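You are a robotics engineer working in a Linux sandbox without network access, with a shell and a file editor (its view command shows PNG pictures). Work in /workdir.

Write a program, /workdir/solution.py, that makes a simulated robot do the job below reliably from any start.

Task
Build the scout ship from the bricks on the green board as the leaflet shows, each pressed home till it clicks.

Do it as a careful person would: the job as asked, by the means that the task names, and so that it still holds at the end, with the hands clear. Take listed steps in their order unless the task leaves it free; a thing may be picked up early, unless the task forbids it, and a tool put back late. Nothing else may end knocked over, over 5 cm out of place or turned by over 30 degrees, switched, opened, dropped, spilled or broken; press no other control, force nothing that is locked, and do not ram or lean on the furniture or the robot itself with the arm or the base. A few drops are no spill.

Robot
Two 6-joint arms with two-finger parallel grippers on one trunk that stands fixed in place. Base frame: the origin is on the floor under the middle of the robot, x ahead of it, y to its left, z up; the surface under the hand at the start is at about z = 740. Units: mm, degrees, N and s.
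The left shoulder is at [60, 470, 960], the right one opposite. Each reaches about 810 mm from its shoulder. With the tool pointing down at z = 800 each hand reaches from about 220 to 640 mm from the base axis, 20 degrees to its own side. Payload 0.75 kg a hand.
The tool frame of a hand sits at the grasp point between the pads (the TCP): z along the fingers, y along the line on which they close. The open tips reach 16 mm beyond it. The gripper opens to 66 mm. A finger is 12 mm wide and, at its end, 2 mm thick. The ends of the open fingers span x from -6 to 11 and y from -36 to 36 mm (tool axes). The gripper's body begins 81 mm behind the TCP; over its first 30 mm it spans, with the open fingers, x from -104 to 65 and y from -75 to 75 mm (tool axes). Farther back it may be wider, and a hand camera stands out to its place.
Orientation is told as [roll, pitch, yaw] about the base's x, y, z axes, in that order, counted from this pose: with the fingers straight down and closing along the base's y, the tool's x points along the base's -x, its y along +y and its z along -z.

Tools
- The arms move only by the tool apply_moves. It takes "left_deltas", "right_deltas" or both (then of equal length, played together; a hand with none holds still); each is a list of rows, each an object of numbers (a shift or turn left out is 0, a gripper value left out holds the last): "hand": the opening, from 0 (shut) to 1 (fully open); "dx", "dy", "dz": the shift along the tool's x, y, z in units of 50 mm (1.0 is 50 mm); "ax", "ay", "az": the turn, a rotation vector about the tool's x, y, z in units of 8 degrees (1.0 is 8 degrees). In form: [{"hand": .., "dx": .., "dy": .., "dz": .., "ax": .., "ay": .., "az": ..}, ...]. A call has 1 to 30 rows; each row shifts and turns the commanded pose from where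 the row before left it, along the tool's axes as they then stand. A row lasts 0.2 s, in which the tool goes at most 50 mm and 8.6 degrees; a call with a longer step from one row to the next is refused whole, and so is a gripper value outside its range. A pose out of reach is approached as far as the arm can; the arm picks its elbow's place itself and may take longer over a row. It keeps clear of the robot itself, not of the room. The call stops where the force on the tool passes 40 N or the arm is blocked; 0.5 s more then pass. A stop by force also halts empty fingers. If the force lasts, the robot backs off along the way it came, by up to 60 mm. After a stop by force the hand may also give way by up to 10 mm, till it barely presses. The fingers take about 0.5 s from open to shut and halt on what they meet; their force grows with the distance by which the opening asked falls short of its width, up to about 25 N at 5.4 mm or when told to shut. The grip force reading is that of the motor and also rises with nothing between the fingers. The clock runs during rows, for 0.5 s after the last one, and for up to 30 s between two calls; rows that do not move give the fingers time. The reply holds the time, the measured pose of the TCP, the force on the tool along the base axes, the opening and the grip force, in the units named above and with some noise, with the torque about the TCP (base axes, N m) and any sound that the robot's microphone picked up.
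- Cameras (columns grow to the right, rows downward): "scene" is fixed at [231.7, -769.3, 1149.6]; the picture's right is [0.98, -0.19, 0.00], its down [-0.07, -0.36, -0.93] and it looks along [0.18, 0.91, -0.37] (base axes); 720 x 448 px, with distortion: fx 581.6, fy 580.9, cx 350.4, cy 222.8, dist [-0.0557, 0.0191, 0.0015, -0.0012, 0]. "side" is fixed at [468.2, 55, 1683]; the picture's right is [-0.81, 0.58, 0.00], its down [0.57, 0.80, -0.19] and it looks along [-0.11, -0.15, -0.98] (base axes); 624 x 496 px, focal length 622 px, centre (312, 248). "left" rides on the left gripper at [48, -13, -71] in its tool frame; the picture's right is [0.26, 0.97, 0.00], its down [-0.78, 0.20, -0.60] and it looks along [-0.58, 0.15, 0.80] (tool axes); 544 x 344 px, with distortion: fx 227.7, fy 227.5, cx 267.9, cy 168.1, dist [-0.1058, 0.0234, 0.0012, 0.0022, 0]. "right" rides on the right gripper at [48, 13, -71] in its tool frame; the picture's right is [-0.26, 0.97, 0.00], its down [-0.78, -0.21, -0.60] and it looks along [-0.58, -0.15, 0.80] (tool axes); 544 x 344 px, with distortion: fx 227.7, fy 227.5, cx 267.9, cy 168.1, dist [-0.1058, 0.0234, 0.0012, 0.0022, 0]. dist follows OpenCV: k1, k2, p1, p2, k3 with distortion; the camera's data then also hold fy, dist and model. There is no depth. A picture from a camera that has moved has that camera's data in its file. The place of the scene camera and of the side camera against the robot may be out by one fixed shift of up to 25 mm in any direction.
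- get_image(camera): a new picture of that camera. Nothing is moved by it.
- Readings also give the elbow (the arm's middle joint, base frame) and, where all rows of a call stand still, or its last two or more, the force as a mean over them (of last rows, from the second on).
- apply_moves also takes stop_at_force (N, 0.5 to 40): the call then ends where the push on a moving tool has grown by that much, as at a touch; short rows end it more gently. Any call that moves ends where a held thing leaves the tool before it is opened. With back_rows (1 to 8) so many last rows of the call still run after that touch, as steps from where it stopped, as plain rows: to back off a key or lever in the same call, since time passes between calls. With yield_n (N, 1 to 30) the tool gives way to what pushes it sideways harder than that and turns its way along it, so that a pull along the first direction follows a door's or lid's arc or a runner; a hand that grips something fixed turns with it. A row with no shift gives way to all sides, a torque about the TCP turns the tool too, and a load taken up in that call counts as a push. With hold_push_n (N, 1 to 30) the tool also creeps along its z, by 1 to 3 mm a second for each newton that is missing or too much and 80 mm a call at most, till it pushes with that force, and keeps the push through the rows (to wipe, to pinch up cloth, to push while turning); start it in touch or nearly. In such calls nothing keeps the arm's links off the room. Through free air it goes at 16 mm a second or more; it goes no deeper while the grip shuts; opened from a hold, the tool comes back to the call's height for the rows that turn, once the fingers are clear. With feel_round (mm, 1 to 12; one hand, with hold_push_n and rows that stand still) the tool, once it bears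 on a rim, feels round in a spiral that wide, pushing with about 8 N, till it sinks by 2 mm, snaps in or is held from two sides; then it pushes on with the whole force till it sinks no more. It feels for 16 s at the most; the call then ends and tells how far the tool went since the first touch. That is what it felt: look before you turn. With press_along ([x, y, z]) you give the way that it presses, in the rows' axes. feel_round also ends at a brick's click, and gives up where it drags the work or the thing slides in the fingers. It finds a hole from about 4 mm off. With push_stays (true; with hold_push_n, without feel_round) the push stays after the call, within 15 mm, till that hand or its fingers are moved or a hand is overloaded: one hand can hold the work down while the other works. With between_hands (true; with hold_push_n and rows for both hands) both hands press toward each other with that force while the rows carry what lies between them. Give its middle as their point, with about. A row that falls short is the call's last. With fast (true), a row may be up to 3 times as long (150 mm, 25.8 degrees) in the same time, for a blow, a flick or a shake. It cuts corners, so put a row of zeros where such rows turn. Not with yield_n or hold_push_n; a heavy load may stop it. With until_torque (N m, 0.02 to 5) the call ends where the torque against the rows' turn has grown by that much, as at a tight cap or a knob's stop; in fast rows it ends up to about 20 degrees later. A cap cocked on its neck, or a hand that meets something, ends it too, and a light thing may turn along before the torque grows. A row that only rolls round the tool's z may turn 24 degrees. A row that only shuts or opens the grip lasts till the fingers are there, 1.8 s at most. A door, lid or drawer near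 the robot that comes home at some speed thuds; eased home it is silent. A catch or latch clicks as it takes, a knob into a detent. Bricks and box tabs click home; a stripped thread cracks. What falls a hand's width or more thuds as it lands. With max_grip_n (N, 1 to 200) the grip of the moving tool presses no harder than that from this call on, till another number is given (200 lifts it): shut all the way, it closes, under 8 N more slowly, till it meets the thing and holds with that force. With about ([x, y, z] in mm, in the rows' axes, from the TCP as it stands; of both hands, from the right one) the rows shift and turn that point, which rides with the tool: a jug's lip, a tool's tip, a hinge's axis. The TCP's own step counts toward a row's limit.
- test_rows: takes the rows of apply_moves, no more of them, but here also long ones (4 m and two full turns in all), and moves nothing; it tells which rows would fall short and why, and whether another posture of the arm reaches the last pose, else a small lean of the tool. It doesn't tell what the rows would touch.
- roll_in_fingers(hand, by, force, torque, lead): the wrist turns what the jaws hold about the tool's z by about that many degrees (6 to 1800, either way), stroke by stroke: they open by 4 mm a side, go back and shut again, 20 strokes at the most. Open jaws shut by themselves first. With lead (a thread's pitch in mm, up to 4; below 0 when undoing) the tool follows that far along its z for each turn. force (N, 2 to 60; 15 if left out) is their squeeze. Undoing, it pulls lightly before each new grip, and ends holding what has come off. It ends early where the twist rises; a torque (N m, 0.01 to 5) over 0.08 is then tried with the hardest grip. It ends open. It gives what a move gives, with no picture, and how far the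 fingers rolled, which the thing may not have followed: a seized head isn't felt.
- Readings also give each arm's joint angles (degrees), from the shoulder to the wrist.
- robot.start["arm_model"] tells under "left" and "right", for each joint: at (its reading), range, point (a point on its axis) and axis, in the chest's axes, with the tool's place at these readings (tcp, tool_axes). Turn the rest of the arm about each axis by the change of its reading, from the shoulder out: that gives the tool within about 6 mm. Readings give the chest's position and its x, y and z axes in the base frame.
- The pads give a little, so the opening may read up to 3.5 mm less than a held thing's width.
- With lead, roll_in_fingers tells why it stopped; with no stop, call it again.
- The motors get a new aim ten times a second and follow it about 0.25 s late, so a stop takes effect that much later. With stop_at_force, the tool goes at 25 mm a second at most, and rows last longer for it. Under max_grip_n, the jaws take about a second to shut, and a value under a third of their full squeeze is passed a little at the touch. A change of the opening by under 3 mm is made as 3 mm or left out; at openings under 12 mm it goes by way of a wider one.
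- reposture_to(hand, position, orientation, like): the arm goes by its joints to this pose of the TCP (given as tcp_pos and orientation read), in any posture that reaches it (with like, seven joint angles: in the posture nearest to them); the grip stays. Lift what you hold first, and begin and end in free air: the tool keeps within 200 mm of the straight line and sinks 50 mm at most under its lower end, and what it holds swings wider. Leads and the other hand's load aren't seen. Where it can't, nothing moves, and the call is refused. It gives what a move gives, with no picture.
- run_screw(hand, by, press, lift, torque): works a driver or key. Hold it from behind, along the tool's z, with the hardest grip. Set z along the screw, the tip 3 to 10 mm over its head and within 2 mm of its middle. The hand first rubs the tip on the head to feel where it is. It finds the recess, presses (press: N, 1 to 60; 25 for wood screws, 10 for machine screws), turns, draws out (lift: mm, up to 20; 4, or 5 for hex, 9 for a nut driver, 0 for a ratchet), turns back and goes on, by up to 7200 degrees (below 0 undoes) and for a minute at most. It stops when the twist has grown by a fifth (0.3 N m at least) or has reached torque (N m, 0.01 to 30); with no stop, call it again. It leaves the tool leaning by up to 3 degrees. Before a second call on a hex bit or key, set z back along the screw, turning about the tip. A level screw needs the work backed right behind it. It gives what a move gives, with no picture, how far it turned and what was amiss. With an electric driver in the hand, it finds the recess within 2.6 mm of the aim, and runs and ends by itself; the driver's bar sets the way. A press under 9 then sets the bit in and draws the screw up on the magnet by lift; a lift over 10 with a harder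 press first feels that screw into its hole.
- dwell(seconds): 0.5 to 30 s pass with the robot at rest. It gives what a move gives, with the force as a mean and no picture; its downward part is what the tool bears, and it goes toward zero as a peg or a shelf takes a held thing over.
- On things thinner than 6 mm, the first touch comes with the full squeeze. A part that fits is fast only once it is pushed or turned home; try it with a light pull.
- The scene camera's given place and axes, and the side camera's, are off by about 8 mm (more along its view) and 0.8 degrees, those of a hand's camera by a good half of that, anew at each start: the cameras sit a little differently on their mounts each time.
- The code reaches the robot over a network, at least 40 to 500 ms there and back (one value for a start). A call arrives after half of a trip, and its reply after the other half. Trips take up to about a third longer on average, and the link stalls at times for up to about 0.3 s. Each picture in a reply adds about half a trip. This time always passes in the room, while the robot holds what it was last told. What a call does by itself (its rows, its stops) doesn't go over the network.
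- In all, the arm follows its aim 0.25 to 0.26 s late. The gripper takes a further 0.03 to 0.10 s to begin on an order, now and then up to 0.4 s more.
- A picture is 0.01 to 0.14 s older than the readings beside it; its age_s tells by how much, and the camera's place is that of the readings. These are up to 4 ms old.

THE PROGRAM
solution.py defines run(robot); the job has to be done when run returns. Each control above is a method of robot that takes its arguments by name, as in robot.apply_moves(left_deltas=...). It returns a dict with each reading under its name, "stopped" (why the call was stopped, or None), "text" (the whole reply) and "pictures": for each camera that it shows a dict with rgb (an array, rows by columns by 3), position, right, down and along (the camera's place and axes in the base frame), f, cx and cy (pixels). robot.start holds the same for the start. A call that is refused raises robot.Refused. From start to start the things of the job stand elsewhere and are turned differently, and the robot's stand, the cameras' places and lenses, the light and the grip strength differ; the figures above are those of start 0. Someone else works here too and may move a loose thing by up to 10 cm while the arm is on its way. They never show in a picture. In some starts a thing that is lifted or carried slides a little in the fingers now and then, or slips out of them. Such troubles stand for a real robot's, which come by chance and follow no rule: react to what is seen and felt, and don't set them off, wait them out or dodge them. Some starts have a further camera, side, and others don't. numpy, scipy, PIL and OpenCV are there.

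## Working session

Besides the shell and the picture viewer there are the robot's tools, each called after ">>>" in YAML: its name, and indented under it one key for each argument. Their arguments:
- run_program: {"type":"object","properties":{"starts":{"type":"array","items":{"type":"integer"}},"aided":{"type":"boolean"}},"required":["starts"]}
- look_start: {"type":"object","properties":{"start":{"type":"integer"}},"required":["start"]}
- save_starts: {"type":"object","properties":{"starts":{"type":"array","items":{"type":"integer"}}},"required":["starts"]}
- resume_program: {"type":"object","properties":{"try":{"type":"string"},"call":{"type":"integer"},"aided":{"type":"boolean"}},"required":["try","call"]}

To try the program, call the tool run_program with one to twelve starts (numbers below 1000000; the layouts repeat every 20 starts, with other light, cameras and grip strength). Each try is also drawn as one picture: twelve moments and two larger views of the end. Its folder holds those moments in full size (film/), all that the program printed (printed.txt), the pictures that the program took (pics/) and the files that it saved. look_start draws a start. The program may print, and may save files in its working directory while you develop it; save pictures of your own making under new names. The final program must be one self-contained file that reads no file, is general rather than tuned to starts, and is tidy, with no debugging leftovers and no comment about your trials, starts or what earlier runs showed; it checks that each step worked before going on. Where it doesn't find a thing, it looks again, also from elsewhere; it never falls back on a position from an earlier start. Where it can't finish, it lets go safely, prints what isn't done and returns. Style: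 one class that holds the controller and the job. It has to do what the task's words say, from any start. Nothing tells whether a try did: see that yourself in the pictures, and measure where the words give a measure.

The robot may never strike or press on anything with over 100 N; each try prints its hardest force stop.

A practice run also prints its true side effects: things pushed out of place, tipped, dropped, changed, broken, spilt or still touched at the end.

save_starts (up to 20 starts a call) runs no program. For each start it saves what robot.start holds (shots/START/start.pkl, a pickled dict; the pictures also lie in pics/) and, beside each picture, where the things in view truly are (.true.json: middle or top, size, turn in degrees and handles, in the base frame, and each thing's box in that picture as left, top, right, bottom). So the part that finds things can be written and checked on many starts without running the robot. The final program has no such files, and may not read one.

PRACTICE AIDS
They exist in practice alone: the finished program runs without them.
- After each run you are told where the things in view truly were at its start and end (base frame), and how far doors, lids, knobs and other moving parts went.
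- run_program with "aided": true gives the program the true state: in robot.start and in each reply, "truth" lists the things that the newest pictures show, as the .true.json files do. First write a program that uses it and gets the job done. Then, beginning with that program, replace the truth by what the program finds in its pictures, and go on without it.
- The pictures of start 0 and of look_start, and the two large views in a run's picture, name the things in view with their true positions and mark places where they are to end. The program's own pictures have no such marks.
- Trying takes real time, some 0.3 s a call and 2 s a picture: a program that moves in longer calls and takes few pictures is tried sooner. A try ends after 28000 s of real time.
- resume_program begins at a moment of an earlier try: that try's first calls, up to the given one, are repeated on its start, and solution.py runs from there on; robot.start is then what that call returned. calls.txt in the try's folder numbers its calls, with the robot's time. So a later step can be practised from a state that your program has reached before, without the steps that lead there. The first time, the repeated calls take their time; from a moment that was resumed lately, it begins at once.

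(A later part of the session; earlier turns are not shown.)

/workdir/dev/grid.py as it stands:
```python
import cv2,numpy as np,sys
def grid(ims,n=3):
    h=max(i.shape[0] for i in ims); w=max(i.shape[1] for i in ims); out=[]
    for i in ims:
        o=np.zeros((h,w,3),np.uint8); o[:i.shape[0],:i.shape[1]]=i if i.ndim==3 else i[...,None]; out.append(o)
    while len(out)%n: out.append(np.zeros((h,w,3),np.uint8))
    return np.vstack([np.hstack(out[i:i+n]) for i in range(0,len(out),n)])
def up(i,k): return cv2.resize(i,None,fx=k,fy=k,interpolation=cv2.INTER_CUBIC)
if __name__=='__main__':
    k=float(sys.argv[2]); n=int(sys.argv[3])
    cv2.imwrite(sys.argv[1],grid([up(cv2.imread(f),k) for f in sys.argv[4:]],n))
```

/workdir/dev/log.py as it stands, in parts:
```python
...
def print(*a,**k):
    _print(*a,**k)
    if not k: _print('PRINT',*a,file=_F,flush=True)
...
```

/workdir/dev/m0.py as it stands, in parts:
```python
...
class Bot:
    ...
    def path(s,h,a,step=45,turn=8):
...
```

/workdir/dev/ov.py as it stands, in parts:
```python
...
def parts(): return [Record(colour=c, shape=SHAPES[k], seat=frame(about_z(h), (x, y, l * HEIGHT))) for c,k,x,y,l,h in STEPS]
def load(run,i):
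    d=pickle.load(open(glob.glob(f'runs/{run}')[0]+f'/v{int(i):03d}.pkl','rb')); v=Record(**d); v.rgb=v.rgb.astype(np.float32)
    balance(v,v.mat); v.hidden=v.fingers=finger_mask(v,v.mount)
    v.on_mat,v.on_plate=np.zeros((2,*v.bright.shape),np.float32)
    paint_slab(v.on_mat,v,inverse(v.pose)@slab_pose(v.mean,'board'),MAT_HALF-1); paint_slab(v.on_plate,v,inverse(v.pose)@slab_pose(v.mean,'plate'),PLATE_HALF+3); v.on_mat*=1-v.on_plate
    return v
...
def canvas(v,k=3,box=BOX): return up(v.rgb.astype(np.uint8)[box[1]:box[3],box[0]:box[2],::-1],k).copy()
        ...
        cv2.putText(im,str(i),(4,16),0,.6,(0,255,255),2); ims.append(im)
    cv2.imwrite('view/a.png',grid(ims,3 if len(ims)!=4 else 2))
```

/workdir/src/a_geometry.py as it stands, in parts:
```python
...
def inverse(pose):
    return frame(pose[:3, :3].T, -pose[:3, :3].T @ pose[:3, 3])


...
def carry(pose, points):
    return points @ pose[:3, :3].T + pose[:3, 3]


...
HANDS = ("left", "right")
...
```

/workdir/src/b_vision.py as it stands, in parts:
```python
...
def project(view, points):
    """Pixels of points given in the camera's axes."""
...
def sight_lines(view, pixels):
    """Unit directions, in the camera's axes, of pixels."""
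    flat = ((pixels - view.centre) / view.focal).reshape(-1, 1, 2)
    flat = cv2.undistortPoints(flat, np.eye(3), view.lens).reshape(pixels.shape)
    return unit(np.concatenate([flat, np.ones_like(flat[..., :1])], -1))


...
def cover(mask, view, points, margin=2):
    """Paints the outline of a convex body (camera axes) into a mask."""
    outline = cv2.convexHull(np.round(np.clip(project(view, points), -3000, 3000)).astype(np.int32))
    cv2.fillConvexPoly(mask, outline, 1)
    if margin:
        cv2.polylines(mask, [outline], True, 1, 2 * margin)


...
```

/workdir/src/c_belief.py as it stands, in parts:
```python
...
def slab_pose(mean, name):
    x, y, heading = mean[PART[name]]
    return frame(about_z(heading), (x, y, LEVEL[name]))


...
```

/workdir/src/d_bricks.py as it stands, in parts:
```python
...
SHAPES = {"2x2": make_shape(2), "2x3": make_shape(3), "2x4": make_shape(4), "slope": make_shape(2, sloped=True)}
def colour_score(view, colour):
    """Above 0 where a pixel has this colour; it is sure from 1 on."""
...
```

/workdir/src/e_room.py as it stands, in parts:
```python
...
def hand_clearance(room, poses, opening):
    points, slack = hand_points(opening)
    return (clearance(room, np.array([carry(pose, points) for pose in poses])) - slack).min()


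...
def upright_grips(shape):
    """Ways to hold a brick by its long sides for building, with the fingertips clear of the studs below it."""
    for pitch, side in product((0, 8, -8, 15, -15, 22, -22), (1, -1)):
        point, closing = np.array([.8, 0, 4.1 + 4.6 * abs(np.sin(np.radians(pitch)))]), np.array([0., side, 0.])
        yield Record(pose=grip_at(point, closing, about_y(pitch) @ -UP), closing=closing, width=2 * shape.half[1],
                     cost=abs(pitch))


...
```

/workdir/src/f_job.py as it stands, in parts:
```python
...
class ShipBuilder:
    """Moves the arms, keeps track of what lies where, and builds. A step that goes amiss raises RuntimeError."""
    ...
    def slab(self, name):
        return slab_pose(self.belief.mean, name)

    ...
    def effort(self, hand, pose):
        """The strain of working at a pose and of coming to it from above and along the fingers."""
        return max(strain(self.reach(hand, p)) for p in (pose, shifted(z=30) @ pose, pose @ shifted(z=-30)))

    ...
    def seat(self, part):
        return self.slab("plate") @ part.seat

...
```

```bash
cd /workdir && cat > dev/snap.py <<'E'
import sys,os; sys.path.insert(0,'dev')
from ov import *
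class _Un(pickle.Unpickler):
    def persistent_load(s,k): return SHAPES[k]
def snap(run,n=None):
    f=sorted(glob.glob(f'runs/{run}/s0*.pkl')+glob.glob(f'runs/{run}/s1*.pkl'))[-1] if n is None else f'runs/{run}/s{n:04d}.pkl'
    s=ShipBuilder.__new__(ShipBuilder); d,a=_Un(open(f,'rb')).load(); vars(s).update(d); return s,a
E
cat > /tmp/q.py <<'E'
import sys; sys.path.insert(0,'dev')
from snap import *
for r in('024_start0','024_start18'):
    s,(p,)=snap(r)
    print([(b.colour,carry(inverse(s.slab('plate')),b.centre).round(),b.count) for b in s.loose if np.linalg.norm(b.centre-s.slab('plate')[:3,3])<70])
    room=s.room()
    for h,g in list(product(HANDS,upright_grips(p.shape)))[14:18]:
        pose=s.seat(p)@g.pose; print(h,g.cost,s.effort(h,pose),[hand_clearance(room,[pose],g.width+k).round(2) for k in(2,9)])
E
python3 /tmp/q.py; grep -A42 "slid t=283" runs/024_start18/o.txt | cut -c1-160; grep -A9 "slid t=147" runs/024_start18/o.txt | cut -c1-160;  grep -A9 "slid t=81" runs/024_start0/o.txt | cut -c1-160
```

```text
[('white', array([-25., -22.,   1.]), 2)]
right 0 0.0 [np.float64(-6.7), np.float64(-6.7)]
right 0 0.0 [np.float64(-6.7), np.float64(-6.7)]
right 8 0.0 [np.float64(-6.74), np.float64(-6.74)]
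right 8 0.0 [np.float64(-6.74), np.float64(-6.74)]
[]
right 0 4.599672752010865 [np.float64(2.38), np.float64(2.38)]
right 0 0.0 [np.float64(1.46), np.float64(1.46)]
right 8 0.6277715719720788 [np.float64(2.36), np.float64(2.36)]
right 8 0.0 [np.float64(2.36), np.float64(2.36)]
  slid t=283 [-0.6  0. ] [ 0.23 -1.38  1.24] [-3.7, 5.0, 9.1]
      t=284 [ 0.14 -1.59  1.23 -0.62  0.08  0.15] [-2.7, -1.5, 17.5] 14.4
      t=286 [ 0.06 -1.49  0.83 -0.62  0.18  0.24] [-1.3, 0.2, 22.5] 14.4
      t=288 [ 0.31 -1.4   0.42 -0.61  0.29  0.24] [0.5, 1.8, 24.6] 14.4
      t=289 [ 0.1  -1.26 -0.48 -0.62  0.19  0.23] [0.3, 1.8, 24.5] 14.4
      t=291 [ 0.33 -1.4  -1.58 -0.62  0.19  0.23] [1.6, 4.5, 25.1] 14.4
      t=292 [ 0.15 -1.27 -2.28 -0.72  0.2   0.22] [2.6, 6.8, 24.7] 14.8
      t=294 [ 0.58  0.5  -3.   -0.32  0.09  0.21] [-1.3, -1.3, 2.3] 14.4
  pushed t=294 3.52 [ 0.58  0.5  -3.   -0.32  0.09  0.21] clicks 2
LET_GO t=294
      t=297 [ 0.82  1.48 17.63] [-0.2, 0.0, -2.1] 24.6
  view 38 t=297 r {'b': (46, 46), 'p': (75, 75)} [ 384.2  -108.23  -89.93  345.25  -35.62  166.01] 10
      seen [ 1.28  0.58 17.91]
PRESS t=297
      t=301 [-4.01 -0.86  6.8 ] [-1.4, -1.8, 0.9] 5.5
      t=303 [-5.32 -3.33  3.39] [-0.7, -0.9, 1.0] 5.5
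      t=305 [-5.68 -2.36  1.48] [0.7, 1.2, 13.8] 5.5
      t=306 [-5.53 -2.29  0.37] [0.1, -0.3, 19.0] 5.5
      t=308 [-5.51 -2.18  0.37] [1.3, 2.5, 22.3] 5.5
      t=309 [-5.53 -2.21  0.28] [2.4, 2.5, 32.7] 5.5
    t=311 ['heard: click']
      t=311 [-5.44 -2.05  0.27] [1.6, 3.9, 40.1] 5.5
  pushed t=313 3.12 None clicks 3
  view 39 t=316 r {'b': (56, 56), 'p': (98, 98)} [ 384.13 -108.29  -89.94  345.13  -35.42  166.1 ] 10
      seen None
  SNAP add 174
===== blue [-16.  16.   0.] t=316
  view 40 t=319 r {'b': (34, 34), 'p': (68, 68)} [ 384.36 -108.38  -89.92  345.34  -35.46  166.22] 11
  view 41 t=323 r {'b': (98, 98), 'p': (89, 89)} [ 384.48 -108.37  -89.9   345.27  -35.52  166.31] 11
  fit blue [ 334.49 -124.01  752.94] (71, 223, True, 0, 53)
PRINT blue brick: no hand reaches the blue brick's seat
RECOVER t=323
PRINT blue brick: no hand reaches the blue brick's seat
RECOVER t=328
PRINT blue brick: no hand reaches the blue brick's seat
RECOVER t=330
PRINT blue brick: no hand reaches the blue brick's seat
RECOVER t=333
PRINT blue brick: no hand reaches the blue brick's seat
RECOVER t=335
PRINT blue brick: no hand reaches the blue brick's seat
RECOVER t=338
PRINT blue brick: no hand reaches the blue brick's seat
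  slid t=147 [0 0] [0.29 0.83 1.28] [-2.7, -4.3, 9.6]
      t=148 [ 0.22  0.9   1.2  -0.35  0.15  0.21] [0.8, 2.0, 16.8] 14.8
      t=150 [ 0.22  0.9   1.2  -0.35  0.15  0.21] [0.1, -1.2, 23.1] 14.8
      t=151 [ 0.05  0.77  0.4  -0.35  0.15  0.11] [1.1, 1.3, 27.4] 14.8
      t=153 [ 0.34  1.17 -1.31 -0.35  0.15  0.09] [2.6, 3.9, 32.9] 14.8
    t=155 ['heard: click', 'stopped in row 3 (right hand): the force on the tool passed its limit at 40 N (the readings are from after the stop); the commanded 
      t=155 [ 0.33  1.09 -1.51 -0.34  0.25  0.09] [-0.9, -0.8, 3.6] 14.8
  pushed t=155 0 [ 0.33  1.09 -1.51 -0.34  0.25  0.09] clicks 1
LET_GO t=155
  view 24 t=158 r {'b': (39, 39), 'p': (90, 90)} [ 384.57 -108.37  -89.87  344.57  -35.7   166.25] 10
  slid t=81 [0 0] [0.2  0.19 0.96] [4.6, 2.7, 11.5]
      t=82 [ 0.28  0.05  0.71 -0.39 -0.35  0.43] [-0.3, -1.3, 21.0] 14.7
      t=84 [ 0.28  0.05  0.61 -0.39 -0.35  0.43] [0.6, 0.6, 24.4] 14.7
      t=85 [ 0.28  0.19  0.52 -0.29 -0.35  0.43] [1.3, 0.3, 28.5] 14.7
      t=86 [ 0.21  0.27 -0.7  -0.28 -0.45  0.43] [4.5, 4.0, 30.1] 14.8
    t=88 ['heard: click', 'stopped in row 3 (right hand): the force on the tool passed its limit at 40 N (the readings are from after the stop); the commanded p
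      t=88 [ 0.06  0.21 -0.49 -0.39 -0.35  0.32] [-1.6, -1.6, 2.7] 14.8
  pushed t=88 0 [ 0.06  0.21 -0.49 -0.39 -0.35  0.32] clicks 1
LET_GO t=88
  view 19 t=90 r {'b': (45, 51), 'p': (71, 91)} [ 429.73 -107.94  -90.12  359.66 -108.72   82.31] 13
```

```bash
cd /workdir && cat > dev/blob.py <<'E'
"""blob.py run ids: whole views with the known loose bricks ringed"""
import sys; sys.path.insert(0,'dev')
from ov import *
ims=[]
for a in sys.argv[1:]:
    run,i=a.split(':'); v=load(run,i); im=canvas(v,1.4,(0,0,544,344)) if 0 else cv2.resize(v.rgb.astype(np.uint8)[...,::-1],None,fx=1.4,fy=1.4)
    for c,ce,_ in v.loose:
        q=carry(inverse(v.pose),ce)
        if q[2]>10:
            p=tuple(np.clip(project(v,q)*1.4,-999,9999).astype(int)); cv2.circle(im,p,16,(255,0,255),1); cv2.putText(im,c[:3],(p[0]+14,p[1]),0,.45,(255,255,255),1)
    cv2.putText(im,a,(4,16),0,.6,(0,255,255),2); ims.append(im)
cv2.imwrite('view/a.png',grid(ims,2))
E
grep "^  view" runs/024_start0/o.txt | awk '{printf "%s:%s ",$2,$NF}'; echo; python3 dev/blob.py 024_start0:19 024_start0:47 024_start18:39 024_start18:40; grep -B14 "slid t=283" runs/024_start18/o.txt | cut -c1-160
```

```text
0:0 1:0 2:0 3:0 4:5 5:7 6:7 7:8 8:9 9:9 10:10 11:11 12:12 13:14 14:14 15:14 16:13 17:13 18:13 19:13 20:13 21:13 22:14 23:14 24:13 25:13 26:15 27:15 28:15 29:14 30:14 31:14 32:14 33:17 34:17 35:17 36:16 37:16 38:16 39:16 40:16 41:16 42:16 43:16 44:16 45:16 46:16 47:16 48:15 49:15 
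      t=269 [ 1.44 -0.94  6.72 -0.19  0.56  0.15] [-1.4, 0.2, 0.7] 14.4
LAND t=269
      t=271 [ 1.31 -1.34  5.02 -0.29  0.47  0.24] [-3.0, -3.4, 9.0] 14.4
  landed [ 2.81 -1.35  1.7 ] inhand [0.09 3.65] [-3.0, -3.4, 9.0]
      t=272 [ 2.15 -2.09  1.42 -0.61  0.28  0.24] [-2.6, -1.3, 9.3] 14.4
      t=273 [ 2.1  -2.12  1.43 -0.61  0.18  0.15] [-3.8, -1.8, 9.5] 14.4
      t=275 [ 2.09 -2.14  1.43 -0.62  0.18  0.35] [-2.9, -0.9, 10.2] 14.4
      t=276 [ 2.01 -2.07  1.33 -0.62  0.08  0.25] [-2.0, 2.5, 10.3] 14.4
      t=277 [ 1.94 -2.16  1.34 -0.72 -0.02  0.25] [-3.6, 1.0, 9.1] 14.4
      t=278 [ 0.38 -1.69  1.34 -0.72 -0.02  0.05] [-2.9, 0.9, 9.4] 14.4
      t=279 [ 0.4  -1.65  1.34 -0.62 -0.02  0.05] [-3.2, 1.8, 9.4] 14.4
      t=280 [ 0.4  -1.66  1.34 -0.63 -0.02  0.15] [-2.5, 3.4, 11.8] 14.4
      t=282 [ 0.35 -1.47  1.34 -0.63 -0.02  0.15] [-3.7, 2.4, 8.8] 14.4
      t=283 [ 0.23 -1.38  1.24 -0.62 -0.02  0.05] [-3.7, 5.0, 9.1] 14.4
  slid t=283 [-0.6  0. ] [ 0.23 -1.38  1.24] [-3.7, 5.0, 9.1]
```

View /workdir/view/a.png

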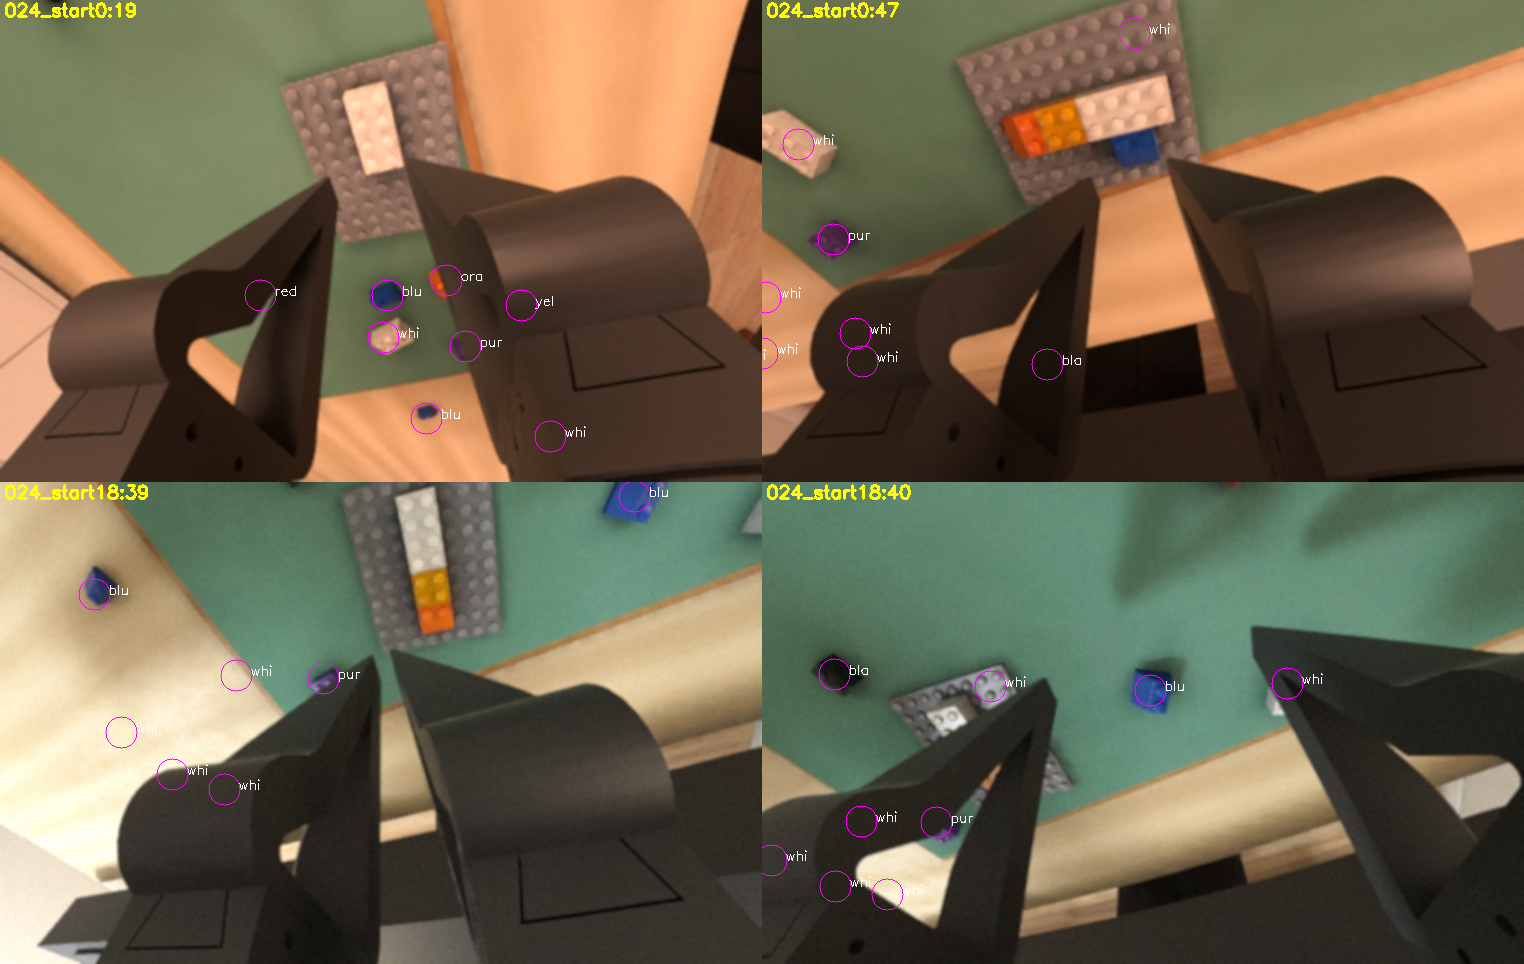

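```bash
cd /workdir && cat > /tmp/q.py <<'E'
import sys; sys.path.insert(0,'dev')
from ov import *
TR={'024_start0':[(393,-221),(400,8),(445,-225)],'024_start18':[(358,-217),(442,-241),(302,-182),(307,-178),(409,-5)],'019_start18':[(358,-217),(442,-241),(302,-182),(307,-178),(409,-5)]}
for run,tr in TR.items():
  T={'white':[],'black':[]};F={'white':[],'black':[]}
  for i in range(4,42):
    v=load(run,i); edge=v.ridges.max(0)
    if v.held: cover(v.hidden,v,carry(inverse(v.mount)@v.held[2],SHAPES[v.held[1]].hull),5)
    for p in parts()[:v.built]: cover(v.hidden,v,carry(inverse(v.pose)@slab_pose(v.mean,'plate')@p.seat,p.shape.hull),4)
    for colour in T:
      mask=((colour_score(v,colour)>.3)&(v.hidden<.5)).astype(np.uint8)
      n,lab,stats,mid=cv2.connectedComponentsWithStats(cv2.morphologyEx(mask,cv2.MORPH_OPEN,np.ones((3,3))))
      for k in range(1,n):
        *_,w,h,area=stats[k]; line=sight_lines(v,mid[k]); sight=v.pose[:3,:3]@line
        if sight[2]>-.35: continue
        d=(752-v.pose[2,3])/sight[2]; size=(d*line[2]/v.focal[0])**2*line[2]; c=v.pose[:3,3]+d*sight
        if not(70<area*size<(900 if colour=='white' else 520) and max(w,h)**2<4*area) or d>400 or c[0]<185: continue
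        m=(lab==k).astype(np.uint8); ring=(cv2.dilate(m,np.ones((3,3)))>m)&(cv2.dilate(v.hidden,np.ones((5,5)))<.5)
        q=np.median(edge[ring]) if ring.any() else 0
        (T if min(np.hypot(*(c[:2]-t)) for t in tr)<22 else F)[colour].append(int(100*q))
  for c in T: print(run,c,'true',sorted(T[c])[:14],'false',sorted(F[c])[-30:],len(F[c]))
E
python3 /tmp/q.py
```

```text
024_start0 white true [67, 70, 70, 72, 73, 74, 74, 74, 75, 75, 76, 76, 76, 77] false [11, 13, 13, 14, 14, 15, 15, 17, 17, 19, 19, 21, 22, 22, 22, 23, 27, 72, 78, 84, 85, 86, 86, 86, 86, 86] 26
024_start0 black true [80, 84, 85, 85, 86, 87, 88] false [] 0
024_start18 white true [68, 68, 68, 68, 71, 72, 72, 72, 73, 73, 76, 76, 77, 78] false [12, 12, 14, 14, 15, 15, 17, 19, 19, 21, 26, 32, 33, 46, 50, 63, 64, 72, 77, 80, 80, 81, 82, 84, 84, 84] 26
024_start18 black true [72, 77, 77, 77, 77, 77, 78, 79, 80, 82, 83, 83, 83, 84] false [77, 77, 79, 79] 4
019_start18 white true [68, 69, 70, 70, 73, 73, 73, 73, 74, 74, 75, 75, 75, 76] false [14, 15, 15, 15, 15, 16, 17, 17, 17, 17, 18, 18, 18, 21, 22, 22, 27, 28, 35, 54, 57, 65, 66, 78, 80, 80, 80, 83] 28
019_start18 black true [72, 72, 73, 73, 74, 75, 76, 77, 77, 77, 77, 79, 80, 80] false [] 0
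```

```bash
cd /workdir && wc -l src/*.py dev/log.py && cat src/a_geometry.py src/b_vision.py
```

```text
  126 src/a_geometry.py
  196 src/b_vision.py
  166 src/c_belief.py
  374 src/d_bricks.py
  156 src/e_room.py
  739 src/f_job.py
   83 dev/log.py
 1840 total
"""Builds the scout ship from the loose bricks, guided by the two hand cameras.

Units are mm, degrees and N. A pose is a 4 x 4 matrix. A brick's frame lies in the
middle of its underside, with x along its length or the way its slope faces.
"""
from itertools import product
from types import SimpleNamespace as Record

import cv2
import numpy as np
from scipy.spatial.transform import Rotation

# ---------------------------------------------------------------- frames


def turn(vector):
    return cv2.Rodrigues(np.radians(np.array(vector, float)))[0]


def about_x(angle):
    return turn([angle, 0, 0])


def about_y(angle):
    return turn([0, angle, 0])


def about_z(angle):
    return turn([0, 0, angle])


def frame(rotation=np.eye(3), origin=(0, 0, 0)):
    pose = np.eye(4)
    pose[:3, :3], pose[:3, 3] = rotation, origin
    return pose


def shifted(x=0, y=0, z=0):
    return frame(origin=(x, y, z))


def inverse(pose):
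    return frame(pose[:3, :3].T, -pose[:3, :3].T @ pose[:3, 3])


def moved(step):
    """The pose made by a shift and a rotation vector."""
    return frame(turn(step[3:]), step[:3])


def step_between(first, second):
    """The shift and rotation vector that lead from one pose to another, in the first's axes."""
    change = inverse(first) @ second
    return np.r_[change[:3, 3], Rotation.from_matrix(change[:3, :3]).as_rotvec(degrees=True)]


def carry(pose, points):
    return points @ pose[:3, :3].T + pose[:3, 3]


def unit(vectors):
    return vectors / np.maximum(np.linalg.norm(vectors, axis=-1, keepdims=True), 1e-9)


def angle_between(first, second):
    return np.degrees(np.arccos(np.clip(unit(first) @ unit(second), -1, 1)))


def tilt_of(pose):
    return angle_between(pose[:3, 2], UP)


def heading_of(pose):
    return np.degrees(np.arctan2(pose[1, 0], pose[0, 0]))


def box_distance(points, half):
    """Signed distance of points from a box centred on the origin."""
    beyond = np.abs(points[..., :len(half)]) - half
    return np.linalg.norm(np.maximum(beyond, 0), axis=-1) + np.minimum(beyond.max(-1), 0)


UP = np.array([0., 0., 1.])
DOWN = np.diag([-1., 1., -1.])

# ---------------------------------------------------------------- the arms

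HANDS = ("left", "right")
SHOULDER = {"left": np.array([60., 470., 960.]), "right": np.array([60., -470., 960.])}
UPPER_ARM, UPPER_ARM_BEND, FOREARM, WRIST_TO_TCP = 305.82, 11.2, 300., 199.8
MOUNT = {"left": moved([48.05, -12.7, -71.8, -31.15, -23.97, 72.43]),
         "right": moved([48.15, 12.9, -71.1, -25.68, -33.38, 100.8])}
FULL_OPENING, TIP = 66., 16.


def forward(hand, joints):
    base, shoulder, elbow, twist, pitch, roll = joints
    swing = about_z(base)
    forearm = swing @ about_y(shoulder + elbow)
    wrist = UPPER_ARM * swing @ about_y(shoulder + UPPER_ARM_BEND)[:, 2] + FOREARM * forearm[:, 2]
    tool = forearm @ about_z(twist) @ about_y(pitch) @ about_z(roll)
    return frame(tool, SHOULDER[hand] + wrist + WRIST_TO_TCP * tool[:, 2])


def backward(hand, pose):
    """The elbow-up joint angles that reach a pose, or None."""
    wrist = pose[:3, 3] - WRIST_TO_TCP * pose[:3, 2] - SHOULDER[hand]
    span = np.linalg.norm(wrist)
    if not 100 < span < UPPER_ARM + FOREARM:
        return None
    base = np.degrees(np.arctan2(wrist[1], wrist[0]))
    slant = angle_between(wrist, UP)
    squares = UPPER_ARM ** 2 - FOREARM ** 2
    upper = slant - np.degrees(np.arccos((span ** 2 + squares) / (2 * UPPER_ARM * span)))
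    fore = slant + np.degrees(np.arccos((span ** 2 - squares) / (2 * FOREARM * span)))
    rest = (about_z(base) @ about_y(fore)).T @ pose[:3, :3]
    wrist_angles = np.degrees([np.arctan2(rest[1, 2], rest[0, 2]), np.arccos(np.clip(rest[2, 2], -1, 1)),
                               np.arctan2(rest[2, 1], -rest[2, 0])])
    return np.r_[base, upper - UPPER_ARM_BEND, fore - upper + UPPER_ARM_BEND, wrist_angles]


def finger_points(opening, side, heights):
    """Corners of one finger's cross-sections at these distances behind its tip (tool axes)."""
    return np.array([[x, side * (opening / 2 + y), TIP - h] for h in heights
                     for x in (9.43 + .204 * h, -.31 - .36 * h) for y in (.1 * h, 2.2 + .422 * h)])

# ---------------------------------------------------------------- pictures

MAT_COLOUR = np.array([.70, 1., .865])


def make_view(picture, hand, joints, opening):
    focal = np.array([picture["f"], picture.get("fy", picture["f"])], float)
    return Record(hand=hand, joints=joints, opening=opening, rgb=picture["rgb"].astype(np.float32), focal=focal,
                  centre=np.array([picture["cx"], picture["cy"]], float) - .5,
                  lens=np.array(picture.get("dist", np.zeros(5)), float))


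def project(view, points):
    """Pixels of points given in the camera's axes."""
    depth = np.maximum(points[..., 2], 1.)
    x, y = points[..., 0] / depth, points[..., 1] / depth
    r = np.minimum(x * x + y * y, 4)
    k1, k2, p1, p2, k3 = view.lens
    gain = 1 + r * (k1 + r * (k2 + r * k3))
    bent = np.stack([x * gain + 2 * p1 * x * y + p2 * (r + 2 * x * x),
                     y * gain + 2 * p2 * x * y + p1 * (r + 2 * y * y)], -1)
    return bent * view.focal + view.centre


def sight_lines(view, pixels):
    """Unit directions, in the camera's axes, of pixels."""
    flat = ((pixels - view.centre) / view.focal).reshape(-1, 1, 2)
    flat = cv2.undistortPoints(flat, np.eye(3), view.lens).reshape(pixels.shape)
    return unit(np.concatenate([flat, np.ones_like(flat[..., :1])], -1))


def sample(image, pixels, outside=None):
    places = pixels.reshape(-1, pixels.shape[-2], 2).astype(np.float32)
    border = dict(borderMode=cv2.BORDER_REPLICATE) if outside is None else dict(borderValue=outside)
    return cv2.remap(image, places, None, cv2.INTER_LINEAR, **border).reshape(pixels.shape[:-1] + image.shape[2:])


def mat_colour(rgb):
    """Colour of the greenest large patch of a picture, and the share of the picture that it covers."""
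    smooth = cv2.blur(rgb, (5, 5))[::2, ::2].reshape(-1, 3)
    lit = smooth[smooth[:, 1] > 45]
    if len(lit) < 500:
        return MAT_COLOUR * 128, 0.
    green = np.log(lit + 5) @ [-.75, 1, -.25]
    patch = green > np.percentile(green, 96) - .1
    return np.median(lit[patch], 0), patch.sum() / len(smooth) * (np.median(green[patch]) > .08)


def balance(view, mat):
    """Adds maps of redness, blueness, brightness and greenness, freed of the camera's colour cast."""
    level = np.log(cv2.GaussianBlur(view.rgb, (0, 0), .6) * (MAT_COLOUR / mat).astype(np.float32) + .05)
    view.red, view.blue = level[..., 0] - level[..., 1], level[..., 2] - level[..., 1]
    view.green = -.75 * view.red - .25 * view.blue
    view.bright = level.max(-1)
    view.tones = 100 * np.log(cv2.GaussianBlur(view.rgb, (0, 0), .5) + 25)
    view.ridges = ridge_maps(view.tones, 5)
    on_mat = (np.abs(view.green - .27) < .06) & (np.abs(view.blue + .13) < .1)
    if on_mat.sum() > 2000:
        view.bright -= np.median(view.bright[on_mat])


def cover(mask, view, points, margin=2):
    """Paints the outline of a convex body (camera axes) into a mask."""
    outline = cv2.convexHull(np.round(np.clip(project(view, points), -3000, 3000)).astype(np.int32))
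    cv2.fillConvexPoly(mask, outline, 1)
    if margin:
        cv2.polylines(mask, [outline], True, 1, 2 * margin)


def paint_slab(mask, view, seen, half, value=1):
    """Paints a flat rectangle into a mask, as far as it lies in front of the camera."""
    pixels = np.stack(np.meshgrid(*[np.arange(0., size, 2) + .5 for size in mask.shape[::-1]]), -1)
    eye, lines = inverse(seen)[:3, 3], sight_lines(view, pixels) @ seen[:3, :3]
    inside = box_distance(eye + lines * eye[2] / np.maximum(-lines[..., 2:], 1e-6), half) < 0
    mask[cv2.resize(inside.astype(np.uint8), mask.shape[::-1]) > 0] = value


def finger_mask(view, mount):
    mask = np.zeros(view.rgb.shape[:2], np.float32)
    for side in (-1, 1):
        cover(mask, view, carry(inverse(mount), finger_points(view.opening, side, (0, 40, 80))))
        knuckle = np.array([[x, side * (view.opening / 2 + y), z]
                            for x, y, z in product((-30, 0, 22), (8, 38), (-32, -50, -75))])
        cover(mask, view, carry(inverse(mount), knuckle))
    return mask


def edge_pixels(view, seen, edges):
    """Pixels of edge samples and their normals, which point away from the body."""
    pixels = project(view, carry(seen, edges.points))
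    along = unit(project(view, carry(seen, edges.points + .2 * edges.along)) - pixels)
    normals = along[:, ::-1] * [1, -1]
    outward = project(view, carry(seen, edges.points + .2 * edges.outward)) - pixels
    return pixels, normals * np.where((outward * normals).sum(1) < 0, -1, 1)[:, None]


def strongest_step(image, pixels, normals, reach):
    """Offset and size of the best edge along each normal: a fall of a plain map, any change of a colour one."""
    offsets = np.arange(-reach - 1.5, reach + 1.51, .5)
    across = normals[:, None, None, ::-1] * [1, -1] * np.array([-1., 0., 1.])[:, None]
    profile = sample(image, pixels[:, None, None] + offsets[:, None, None] * normals[:, None, None] + across).mean(2)
    fall = profile[:, :-4] - profile[:, 4:]
    if fall.ndim == 3:
        fall = np.linalg.norm(fall, axis=-1)
    best, rows = fall[:, 1:-1].argmax(1) + 1, np.arange(len(fall))
    before, peak, after = fall[rows, best - 1], fall[rows, best], fall[rows, best + 1]
    fine = np.clip((before - after) / np.minimum(before - 2 * peak + after, -1e-6), -1, 1) / 4
    return offsets[best + 2] + fine, peak * (peak >= np.maximum(before, after))


def edge_terms(view, image, seen, edges, reach, least, hidden):
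    """Normal equations for a step of the pose `seen` (thing in camera) that lays its edges on the picture's."""
    pixels, normals = edge_pixels(view, seen, edges)
    offsets, strength = strongest_step(image, pixels, normals, reach)
    free = sample(hidden, np.stack([pixels, pixels + (offsets + 2)[:, None] * normals,
                                    pixels + (offsets - 2)[:, None] * normals]), 1).max(0) < .1
    free &= edges.weight > 0
    nudges = np.concatenate([np.broadcast_to(np.eye(3)[:, None], (3, len(pixels), 3)),
                             np.radians(np.cross(np.eye(3)[:, None], edges.points))])
    slopes = ((project(view, carry(seen, edges.points + .01 * nudges)) - pixels) * normals).sum(-1).T / .01
    found = free & (strength > least)
    weights = found * edges.weight / (1 + (offsets / (.4 * reach)) ** 2) ** 2
    return Record(matrix=slopes.T @ (slopes * weights[:, None]), vector=slopes.T @ (weights * offsets),
                  free=free.sum(), hits=(found & (np.abs(offsets) < 1)).sum())


def ridge_maps(image, half_strength):
    """For eight directions, how plainly the colour changes that way at each pixel, from 0 to 1."""
    slopes = np.stack([cv2.Sobel(image, -1, 1, 0), cv2.Sobel(image, -1, 0, 1)], -1) / 8
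    change = [np.linalg.norm(slopes @ about_z(22.5 * k)[:2, 0], axis=-1) for k in range(8)]
    return np.array([cv2.GaussianBlur(c / (c + half_strength), (0, 0), 1) for c in change], np.float32)


def ridge_slots(normals):
    return np.round(np.degrees(np.arctan2(normals[..., 1], normals[..., 0])) / 22.5).astype(int) % 8


def edge_support(view, seen, edges, shifts, hidden):
    """How well a picture bears out these edges when the pose `seen` is shifted by each of these (camera axes)."""
    pixels = project(view, carry(seen, edges.points) + shifts[:, None])
    height, width = hidden.shape
    stacked = np.clip(pixels, 0, [width - 1, height - 1])
    stacked[..., 1] += height * ridge_slots(edge_pixels(view, seen, edges)[1])
    support = (sample(view.ridges.reshape(-1, width), stacked) - .3) * (1 - sample(hidden, pixels, 1))
    return support @ edges.weight


def slab_edges(half, levels, eye, spacing, noise):
    """Samples on the outline of a flat rectangle; `levels` are its heights on the sides away from and toward `eye`."""
    points, along, outward = [], [], []
    for axis, side in product((0, 1), (-1, 1)):
        normal, tangent = np.eye(3)[axis] * side, np.eye(3)[1 - axis]
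        level = levels[int(eye @ normal > half[axis])]
        for t in np.arange(spacing, half[1 - axis], spacing):
            points += [normal * half[axis] + tangent * t * sign + UP * level for sign in (-1, 1)]
            along += [tangent] * 2
            outward += [normal] * 2
    return Record(points=np.array(points), along=np.array(along), outward=np.array(outward),
                  weight=np.full(len(points), noise ** -2))


def finger_edges(opening):
    """Samples on the outline of both fingertips as the hand's camera sees them (tool axes)."""
    points, along, outward = [], [], []
    for side in (-1, 1):
        corners = finger_points(opening, side, (0, 28))
        for first, last, count, away in ((0, 2, 7, [0, 0, 1]), (1, 5, 14, [1, side * .3, .4]),
                                         (2, 6, 14, [-1, -side * .3, .4])):
            span = corners[last] - corners[first]
            points += [corners[first] + span * t for t in np.linspace(.15, .85, count)]
            along += [unit(span)] * count
            outward += [away] * count
    return Record(points=np.array(points), along=np.array(along), outward=np.array(outward, float), weight=2.)


def fit_mount(views):
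    """The camera's pose in the tool frame, from where the fingertips show; None if they aren't found."""
    nominal, first = MOUNT[views[0].hand], views[0]
    shade = cv2.GaussianBlur(np.clip(first.bright, -1.1, -.2), (0, 0), 1.5)
    shifts = np.stack(np.meshgrid(*[np.arange(-45., 46., 1.5)] * 2), -1).reshape(-1, 1, 2)
    guesses = []
    for depth in range(-20, 21, 4):
        pixels, normals = edge_pixels(first, inverse(nominal @ shifted(z=depth)), finger_edges(first.opening))
        score = (sample(shade, shifts + pixels + 2.5 * normals) - sample(shade, shifts + pixels - 2.5 * normals)).sum(1)
        slide = -shifts[score.argmax(), 0] * (90 - depth) / first.focal
        guesses.append((score.max(), nominal @ shifted(*slide, depth)))
    mount = max(guesses, key=lambda guess: guess[0])[1]
    prior = np.diag(np.repeat([8., .4], 3) ** -2.)
    for reach in (8, 6, 4, 3, 2, 2, 2):
        terms = [edge_terms(view, -view.rgb.mean(-1), inverse(mount), finger_edges(view.opening), reach, 10,
                            np.zeros_like(view.bright)) for view in views]
        off = step_between(np.eye(4), mount @ inverse(nominal))
        step = np.linalg.solve(sum(t.matrix for t in terms) + prior, sum(t.vector for t in terms) + prior @ off)
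        mount = inverse(moved(step)) @ mount
    return mount if sum(t.hits for t in terms) > .5 * sum(t.free for t in terms) else None
```

```bash
cd /workdir && cat src/c_belief.py
```

```text
# ---------------------------------------------------------------- where the hands, the board and the plate are

TABLE_TOP, BOARD_TOP, PLATE_THICKNESS = 740., 748., 3.2
BOARD_HALF, MAT_HALF, PLATE_HALF = np.array([200., 110.]), np.array([194., 103.9]), np.array([40., 32.])
# One Kalman filter holds, for each hand, its joint offsets, a fixed shift, the error of its camera
# mount and a drift that is forgotten as the arm moves; and x, y and heading of the board and the plate.
PART = {"left": slice(0, 21), "right": slice(21, 42), "board": slice(42, 45), "plate": slice(45, 48)}
DRIFT = np.repeat([.7, .3], 3)
LEVEL = {"board": BOARD_TOP, "plate": BOARD_TOP + PLATE_THICKNESS}


def new_belief():
    hand = np.r_[.7, .7, .7, 2.5, 1.5, 2.5, 3, 3, 3, .4, .4, .4, .3, .3, .3, DRIFT]
    return Record(mean=np.zeros(48), spread=np.diag(np.r_[hand, hand, np.ones(6)] ** 2), mount=dict(MOUNT),
                  known=set(), last={})


def tool_pose(mean, hand, joints):
    """Where the tool truly is when the motors read these angles."""
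    errors = mean[PART[hand]]
    pose = forward(hand, joints + errors[:6])
    return frame(turn(errors[18:]) @ pose[:3, :3], pose[:3, 3] + errors[6:9] + errors[15:18])


def joints_for(mean, hand, pose):
    """The motor angles that truly bring the tool to a pose, or None."""
    errors = mean[PART[hand]]
    joints = backward(hand, frame(turn(-errors[18:]) @ pose[:3, :3], pose[:3, 3] - errors[6:9] - errors[15:18]))
    return None if joints is None else joints - errors[:6]


def camera_pose(belief, view, mean=None):
    mean = belief.mean if mean is None else mean
    return tool_pose(mean, view.hand, view.joints) @ belief.mount[view.hand] @ moved(mean[PART[view.hand]][9:15])


def slab_pose(mean, name):
    x, y, heading = mean[PART[name]]
    return frame(about_z(heading), (x, y, LEVEL[name]))


def set_slab(belief, name, place, spread):
    part = PART[name]
    belief.mean[part] = place
    belief.spread[part, :] = belief.spread[:, part] = 0
    belief.spread[part, part] = np.diag(np.square(spread))
    belief.known.add(name)


def age(belief, view):
    """Lets the belief loosen by how far the hand has gone since its last picture."""
    now = forward(view.hand, view.joints)
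    step = step_between(belief.last.get(view.hand, now), now)
    belief.last[view.hand] = now
    keep = np.exp(-(np.linalg.norm(step[:3]) + np.linalg.norm(step[3:]) + 2) / 250)
    drift = np.arange(48)[PART[view.hand]][15:]
    belief.mean[drift] *= keep
    belief.spread[drift, :] *= keep
    belief.spread[:, drift] *= keep
    belief.spread[drift, drift] += (1 - keep ** 2) * DRIFT ** 2
    for name, creep in (("board", [.1, .1, .02]), ("plate", [.2, .2, .2])):
        belief.spread[PART[name], PART[name]] += np.diag(np.square(creep))


def plate_edges(eye):
    return slab_edges(PLATE_HALF, (.4, -1.2), eye, 2, 1.)


def plate_shift(belief, view, ship):
    """The shift and turn, of a few mm and degrees, by which a picture shows the plate to have been nudged."""
    to_camera, plate = inverse(camera_pose(belief, view)), slab_pose(belief.mean, "plate")
    eye = inverse(to_camera @ plate)[:3, 3]
    marks = [(plate_edges(eye), view.hidden)] + ([(ship_edges(ship, eye), view.handful)] if ship else [])
    shifts, options = ground_grid((0, 0), (7, 7), .5, 0.).reshape(-1, 3), []
    for angle in np.arange(-9, 9.1, 1.5):
        seen = to_camera @ plate @ frame(about_z(angle))
        score = sum(edge_support(view, seen, edges, shifts @ to_camera[:3, :3].T, hidden) for edges, hidden in marks)
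        score -= .5 * np.log1p(np.square(shifts).sum(1) + angle ** 2)
        options.append((score.max(), *shifts[score.argmax(), :2], angle))
    return np.array(max(options)[1:])


def absorb(belief, view, names, reaches, ship):
    """Corrects the belief by the edges of the named slabs and the ship; returns how well each slab fits."""
    def seen(mean, name):
        return inverse(camera_pose(belief, view, mean)) @ slab_pose(mean, name)

    mean, sureness = belief.mean.copy(), np.linalg.inv(belief.spread)
    lever, fits = {}, {}
    for name in names:
        lever[name] = np.zeros((6, 48))
        for i in np.r_[PART[view.hand], PART[name]]:
            lever[name][:, i] = step_between(seen(mean, name), seen(mean + .01 * np.eye(48)[i], name)) / .01
    for reach in reaches:
        matrix, vector = sureness.copy(), sureness @ (belief.mean - mean)
        for name in names:
            pose = seen(mean, name)
            eye = inverse(pose)[:3, 3]
            if name == "board":
                edges, image = slab_edges(MAT_HALF, (0, 0), eye, 5, 2.), view.green
            else:
                edges, image = plate_edges(eye), -view.green
            fits[name] = edge_terms(view, image, pose, edges, reach, .07, view.hidden)
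            terms = [fits[name]]
            if name == "plate" and ship and reach <= 3:
                terms.append(edge_terms(view, view.tones, pose, ship_edges(ship, eye), reach, 10, view.handful))
            matrix += lever[name].T @ sum(t.matrix for t in terms) @ lever[name]
            vector += lever[name].T @ sum(t.vector for t in terms)
        mean += np.linalg.solve(matrix, vector)
    belief.mean, belief.spread = mean, np.linalg.inv(matrix)
    return fits


def ground_grid(centre, half, cell, level):
    xs, ys = (np.arange(-h, h + .1, cell) + c for c, h in zip(centre, half))
    return np.stack(np.broadcast_arrays(xs[None, :], ys[:, None], level), -1)


def on_ground(belief, view, image, grid):
    """A picture's map laid out on points of the table, and where the picture shows these."""
    points = carry(inverse(camera_pose(belief, view)), grid)
    pixels = project(view, points)
    shown = (sample(view.hidden, pixels, 1) < .1) & (points[..., 2] > .55 * np.linalg.norm(points, axis=-1))
    return sample(image, pixels) * shown, shown


def best_rectangle(votes, grid, half, band):
    """Score, x, y and heading of the rectangle that holds the most votes and has the fewest around it."""
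    cell = grid[0, 1, 0] - grid[0, 0, 0]
    size = cell * np.ceil((np.hypot(*half) + band) / cell)
    patch, found = ground_grid((0, 0), (size, size), cell, 0.), []
    for heading in range(0, 180, 3):
        distance = box_distance(patch @ about_z(heading), half)
        kernel = ((distance < 0) * 2. - (distance < band)).astype(np.float32)
        score = cv2.filter2D(votes.astype(np.float32), -1, kernel, borderType=cv2.BORDER_CONSTANT)
        at = np.unravel_index(score.argmax(), score.shape)
        found.append((score[at] / (distance < 0).sum(), *grid[at][:2], heading))
    return max(found)


def greenness(view):
    """+1 on the mat, -1 off it."""
    return np.clip((view.green - .15) / .06, -1, 1)


def find_board(belief, views):
    grid = ground_grid((420, 0), (400, 650), 5, BOARD_TOP)
    maps = [on_ground(belief, view, np.maximum(greenness(view), -.7), grid) for view in views]
    votes = sum(m for m, _ in maps) / np.maximum(sum(shown for _, shown in maps), 1)
    score, x, y, heading = best_rectangle(votes, grid, MAT_HALF, 30)
    far_side = about_z(heading)[:2, 1] @ [x, y] > 0
    return score, (x, y, heading if far_side else heading - 180)


def find_plate(belief, views):
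    board = slab_pose(belief.mean, "board")
    grid = ground_grid(board[:2, 3], (250, 250), 2.5, LEVEL["plate"])
    maps = []
    for view in views:
        grey = (np.hypot(view.red, view.blue - .02) < .15) & (view.bright > -.8)
        maps.append(on_ground(belief, view, (grey * 2. - 1).astype(np.float32), grid))
    votes = sum(m for m, _ in maps) / np.maximum(sum(shown for _, shown in maps), 1)
    votes[carry(inverse(board), grid)[..., 1] > BOARD_HALF[1]] = 0
    score, *place = best_rectangle(votes, grid, PLATE_HALF, 8)
    return score, place
```

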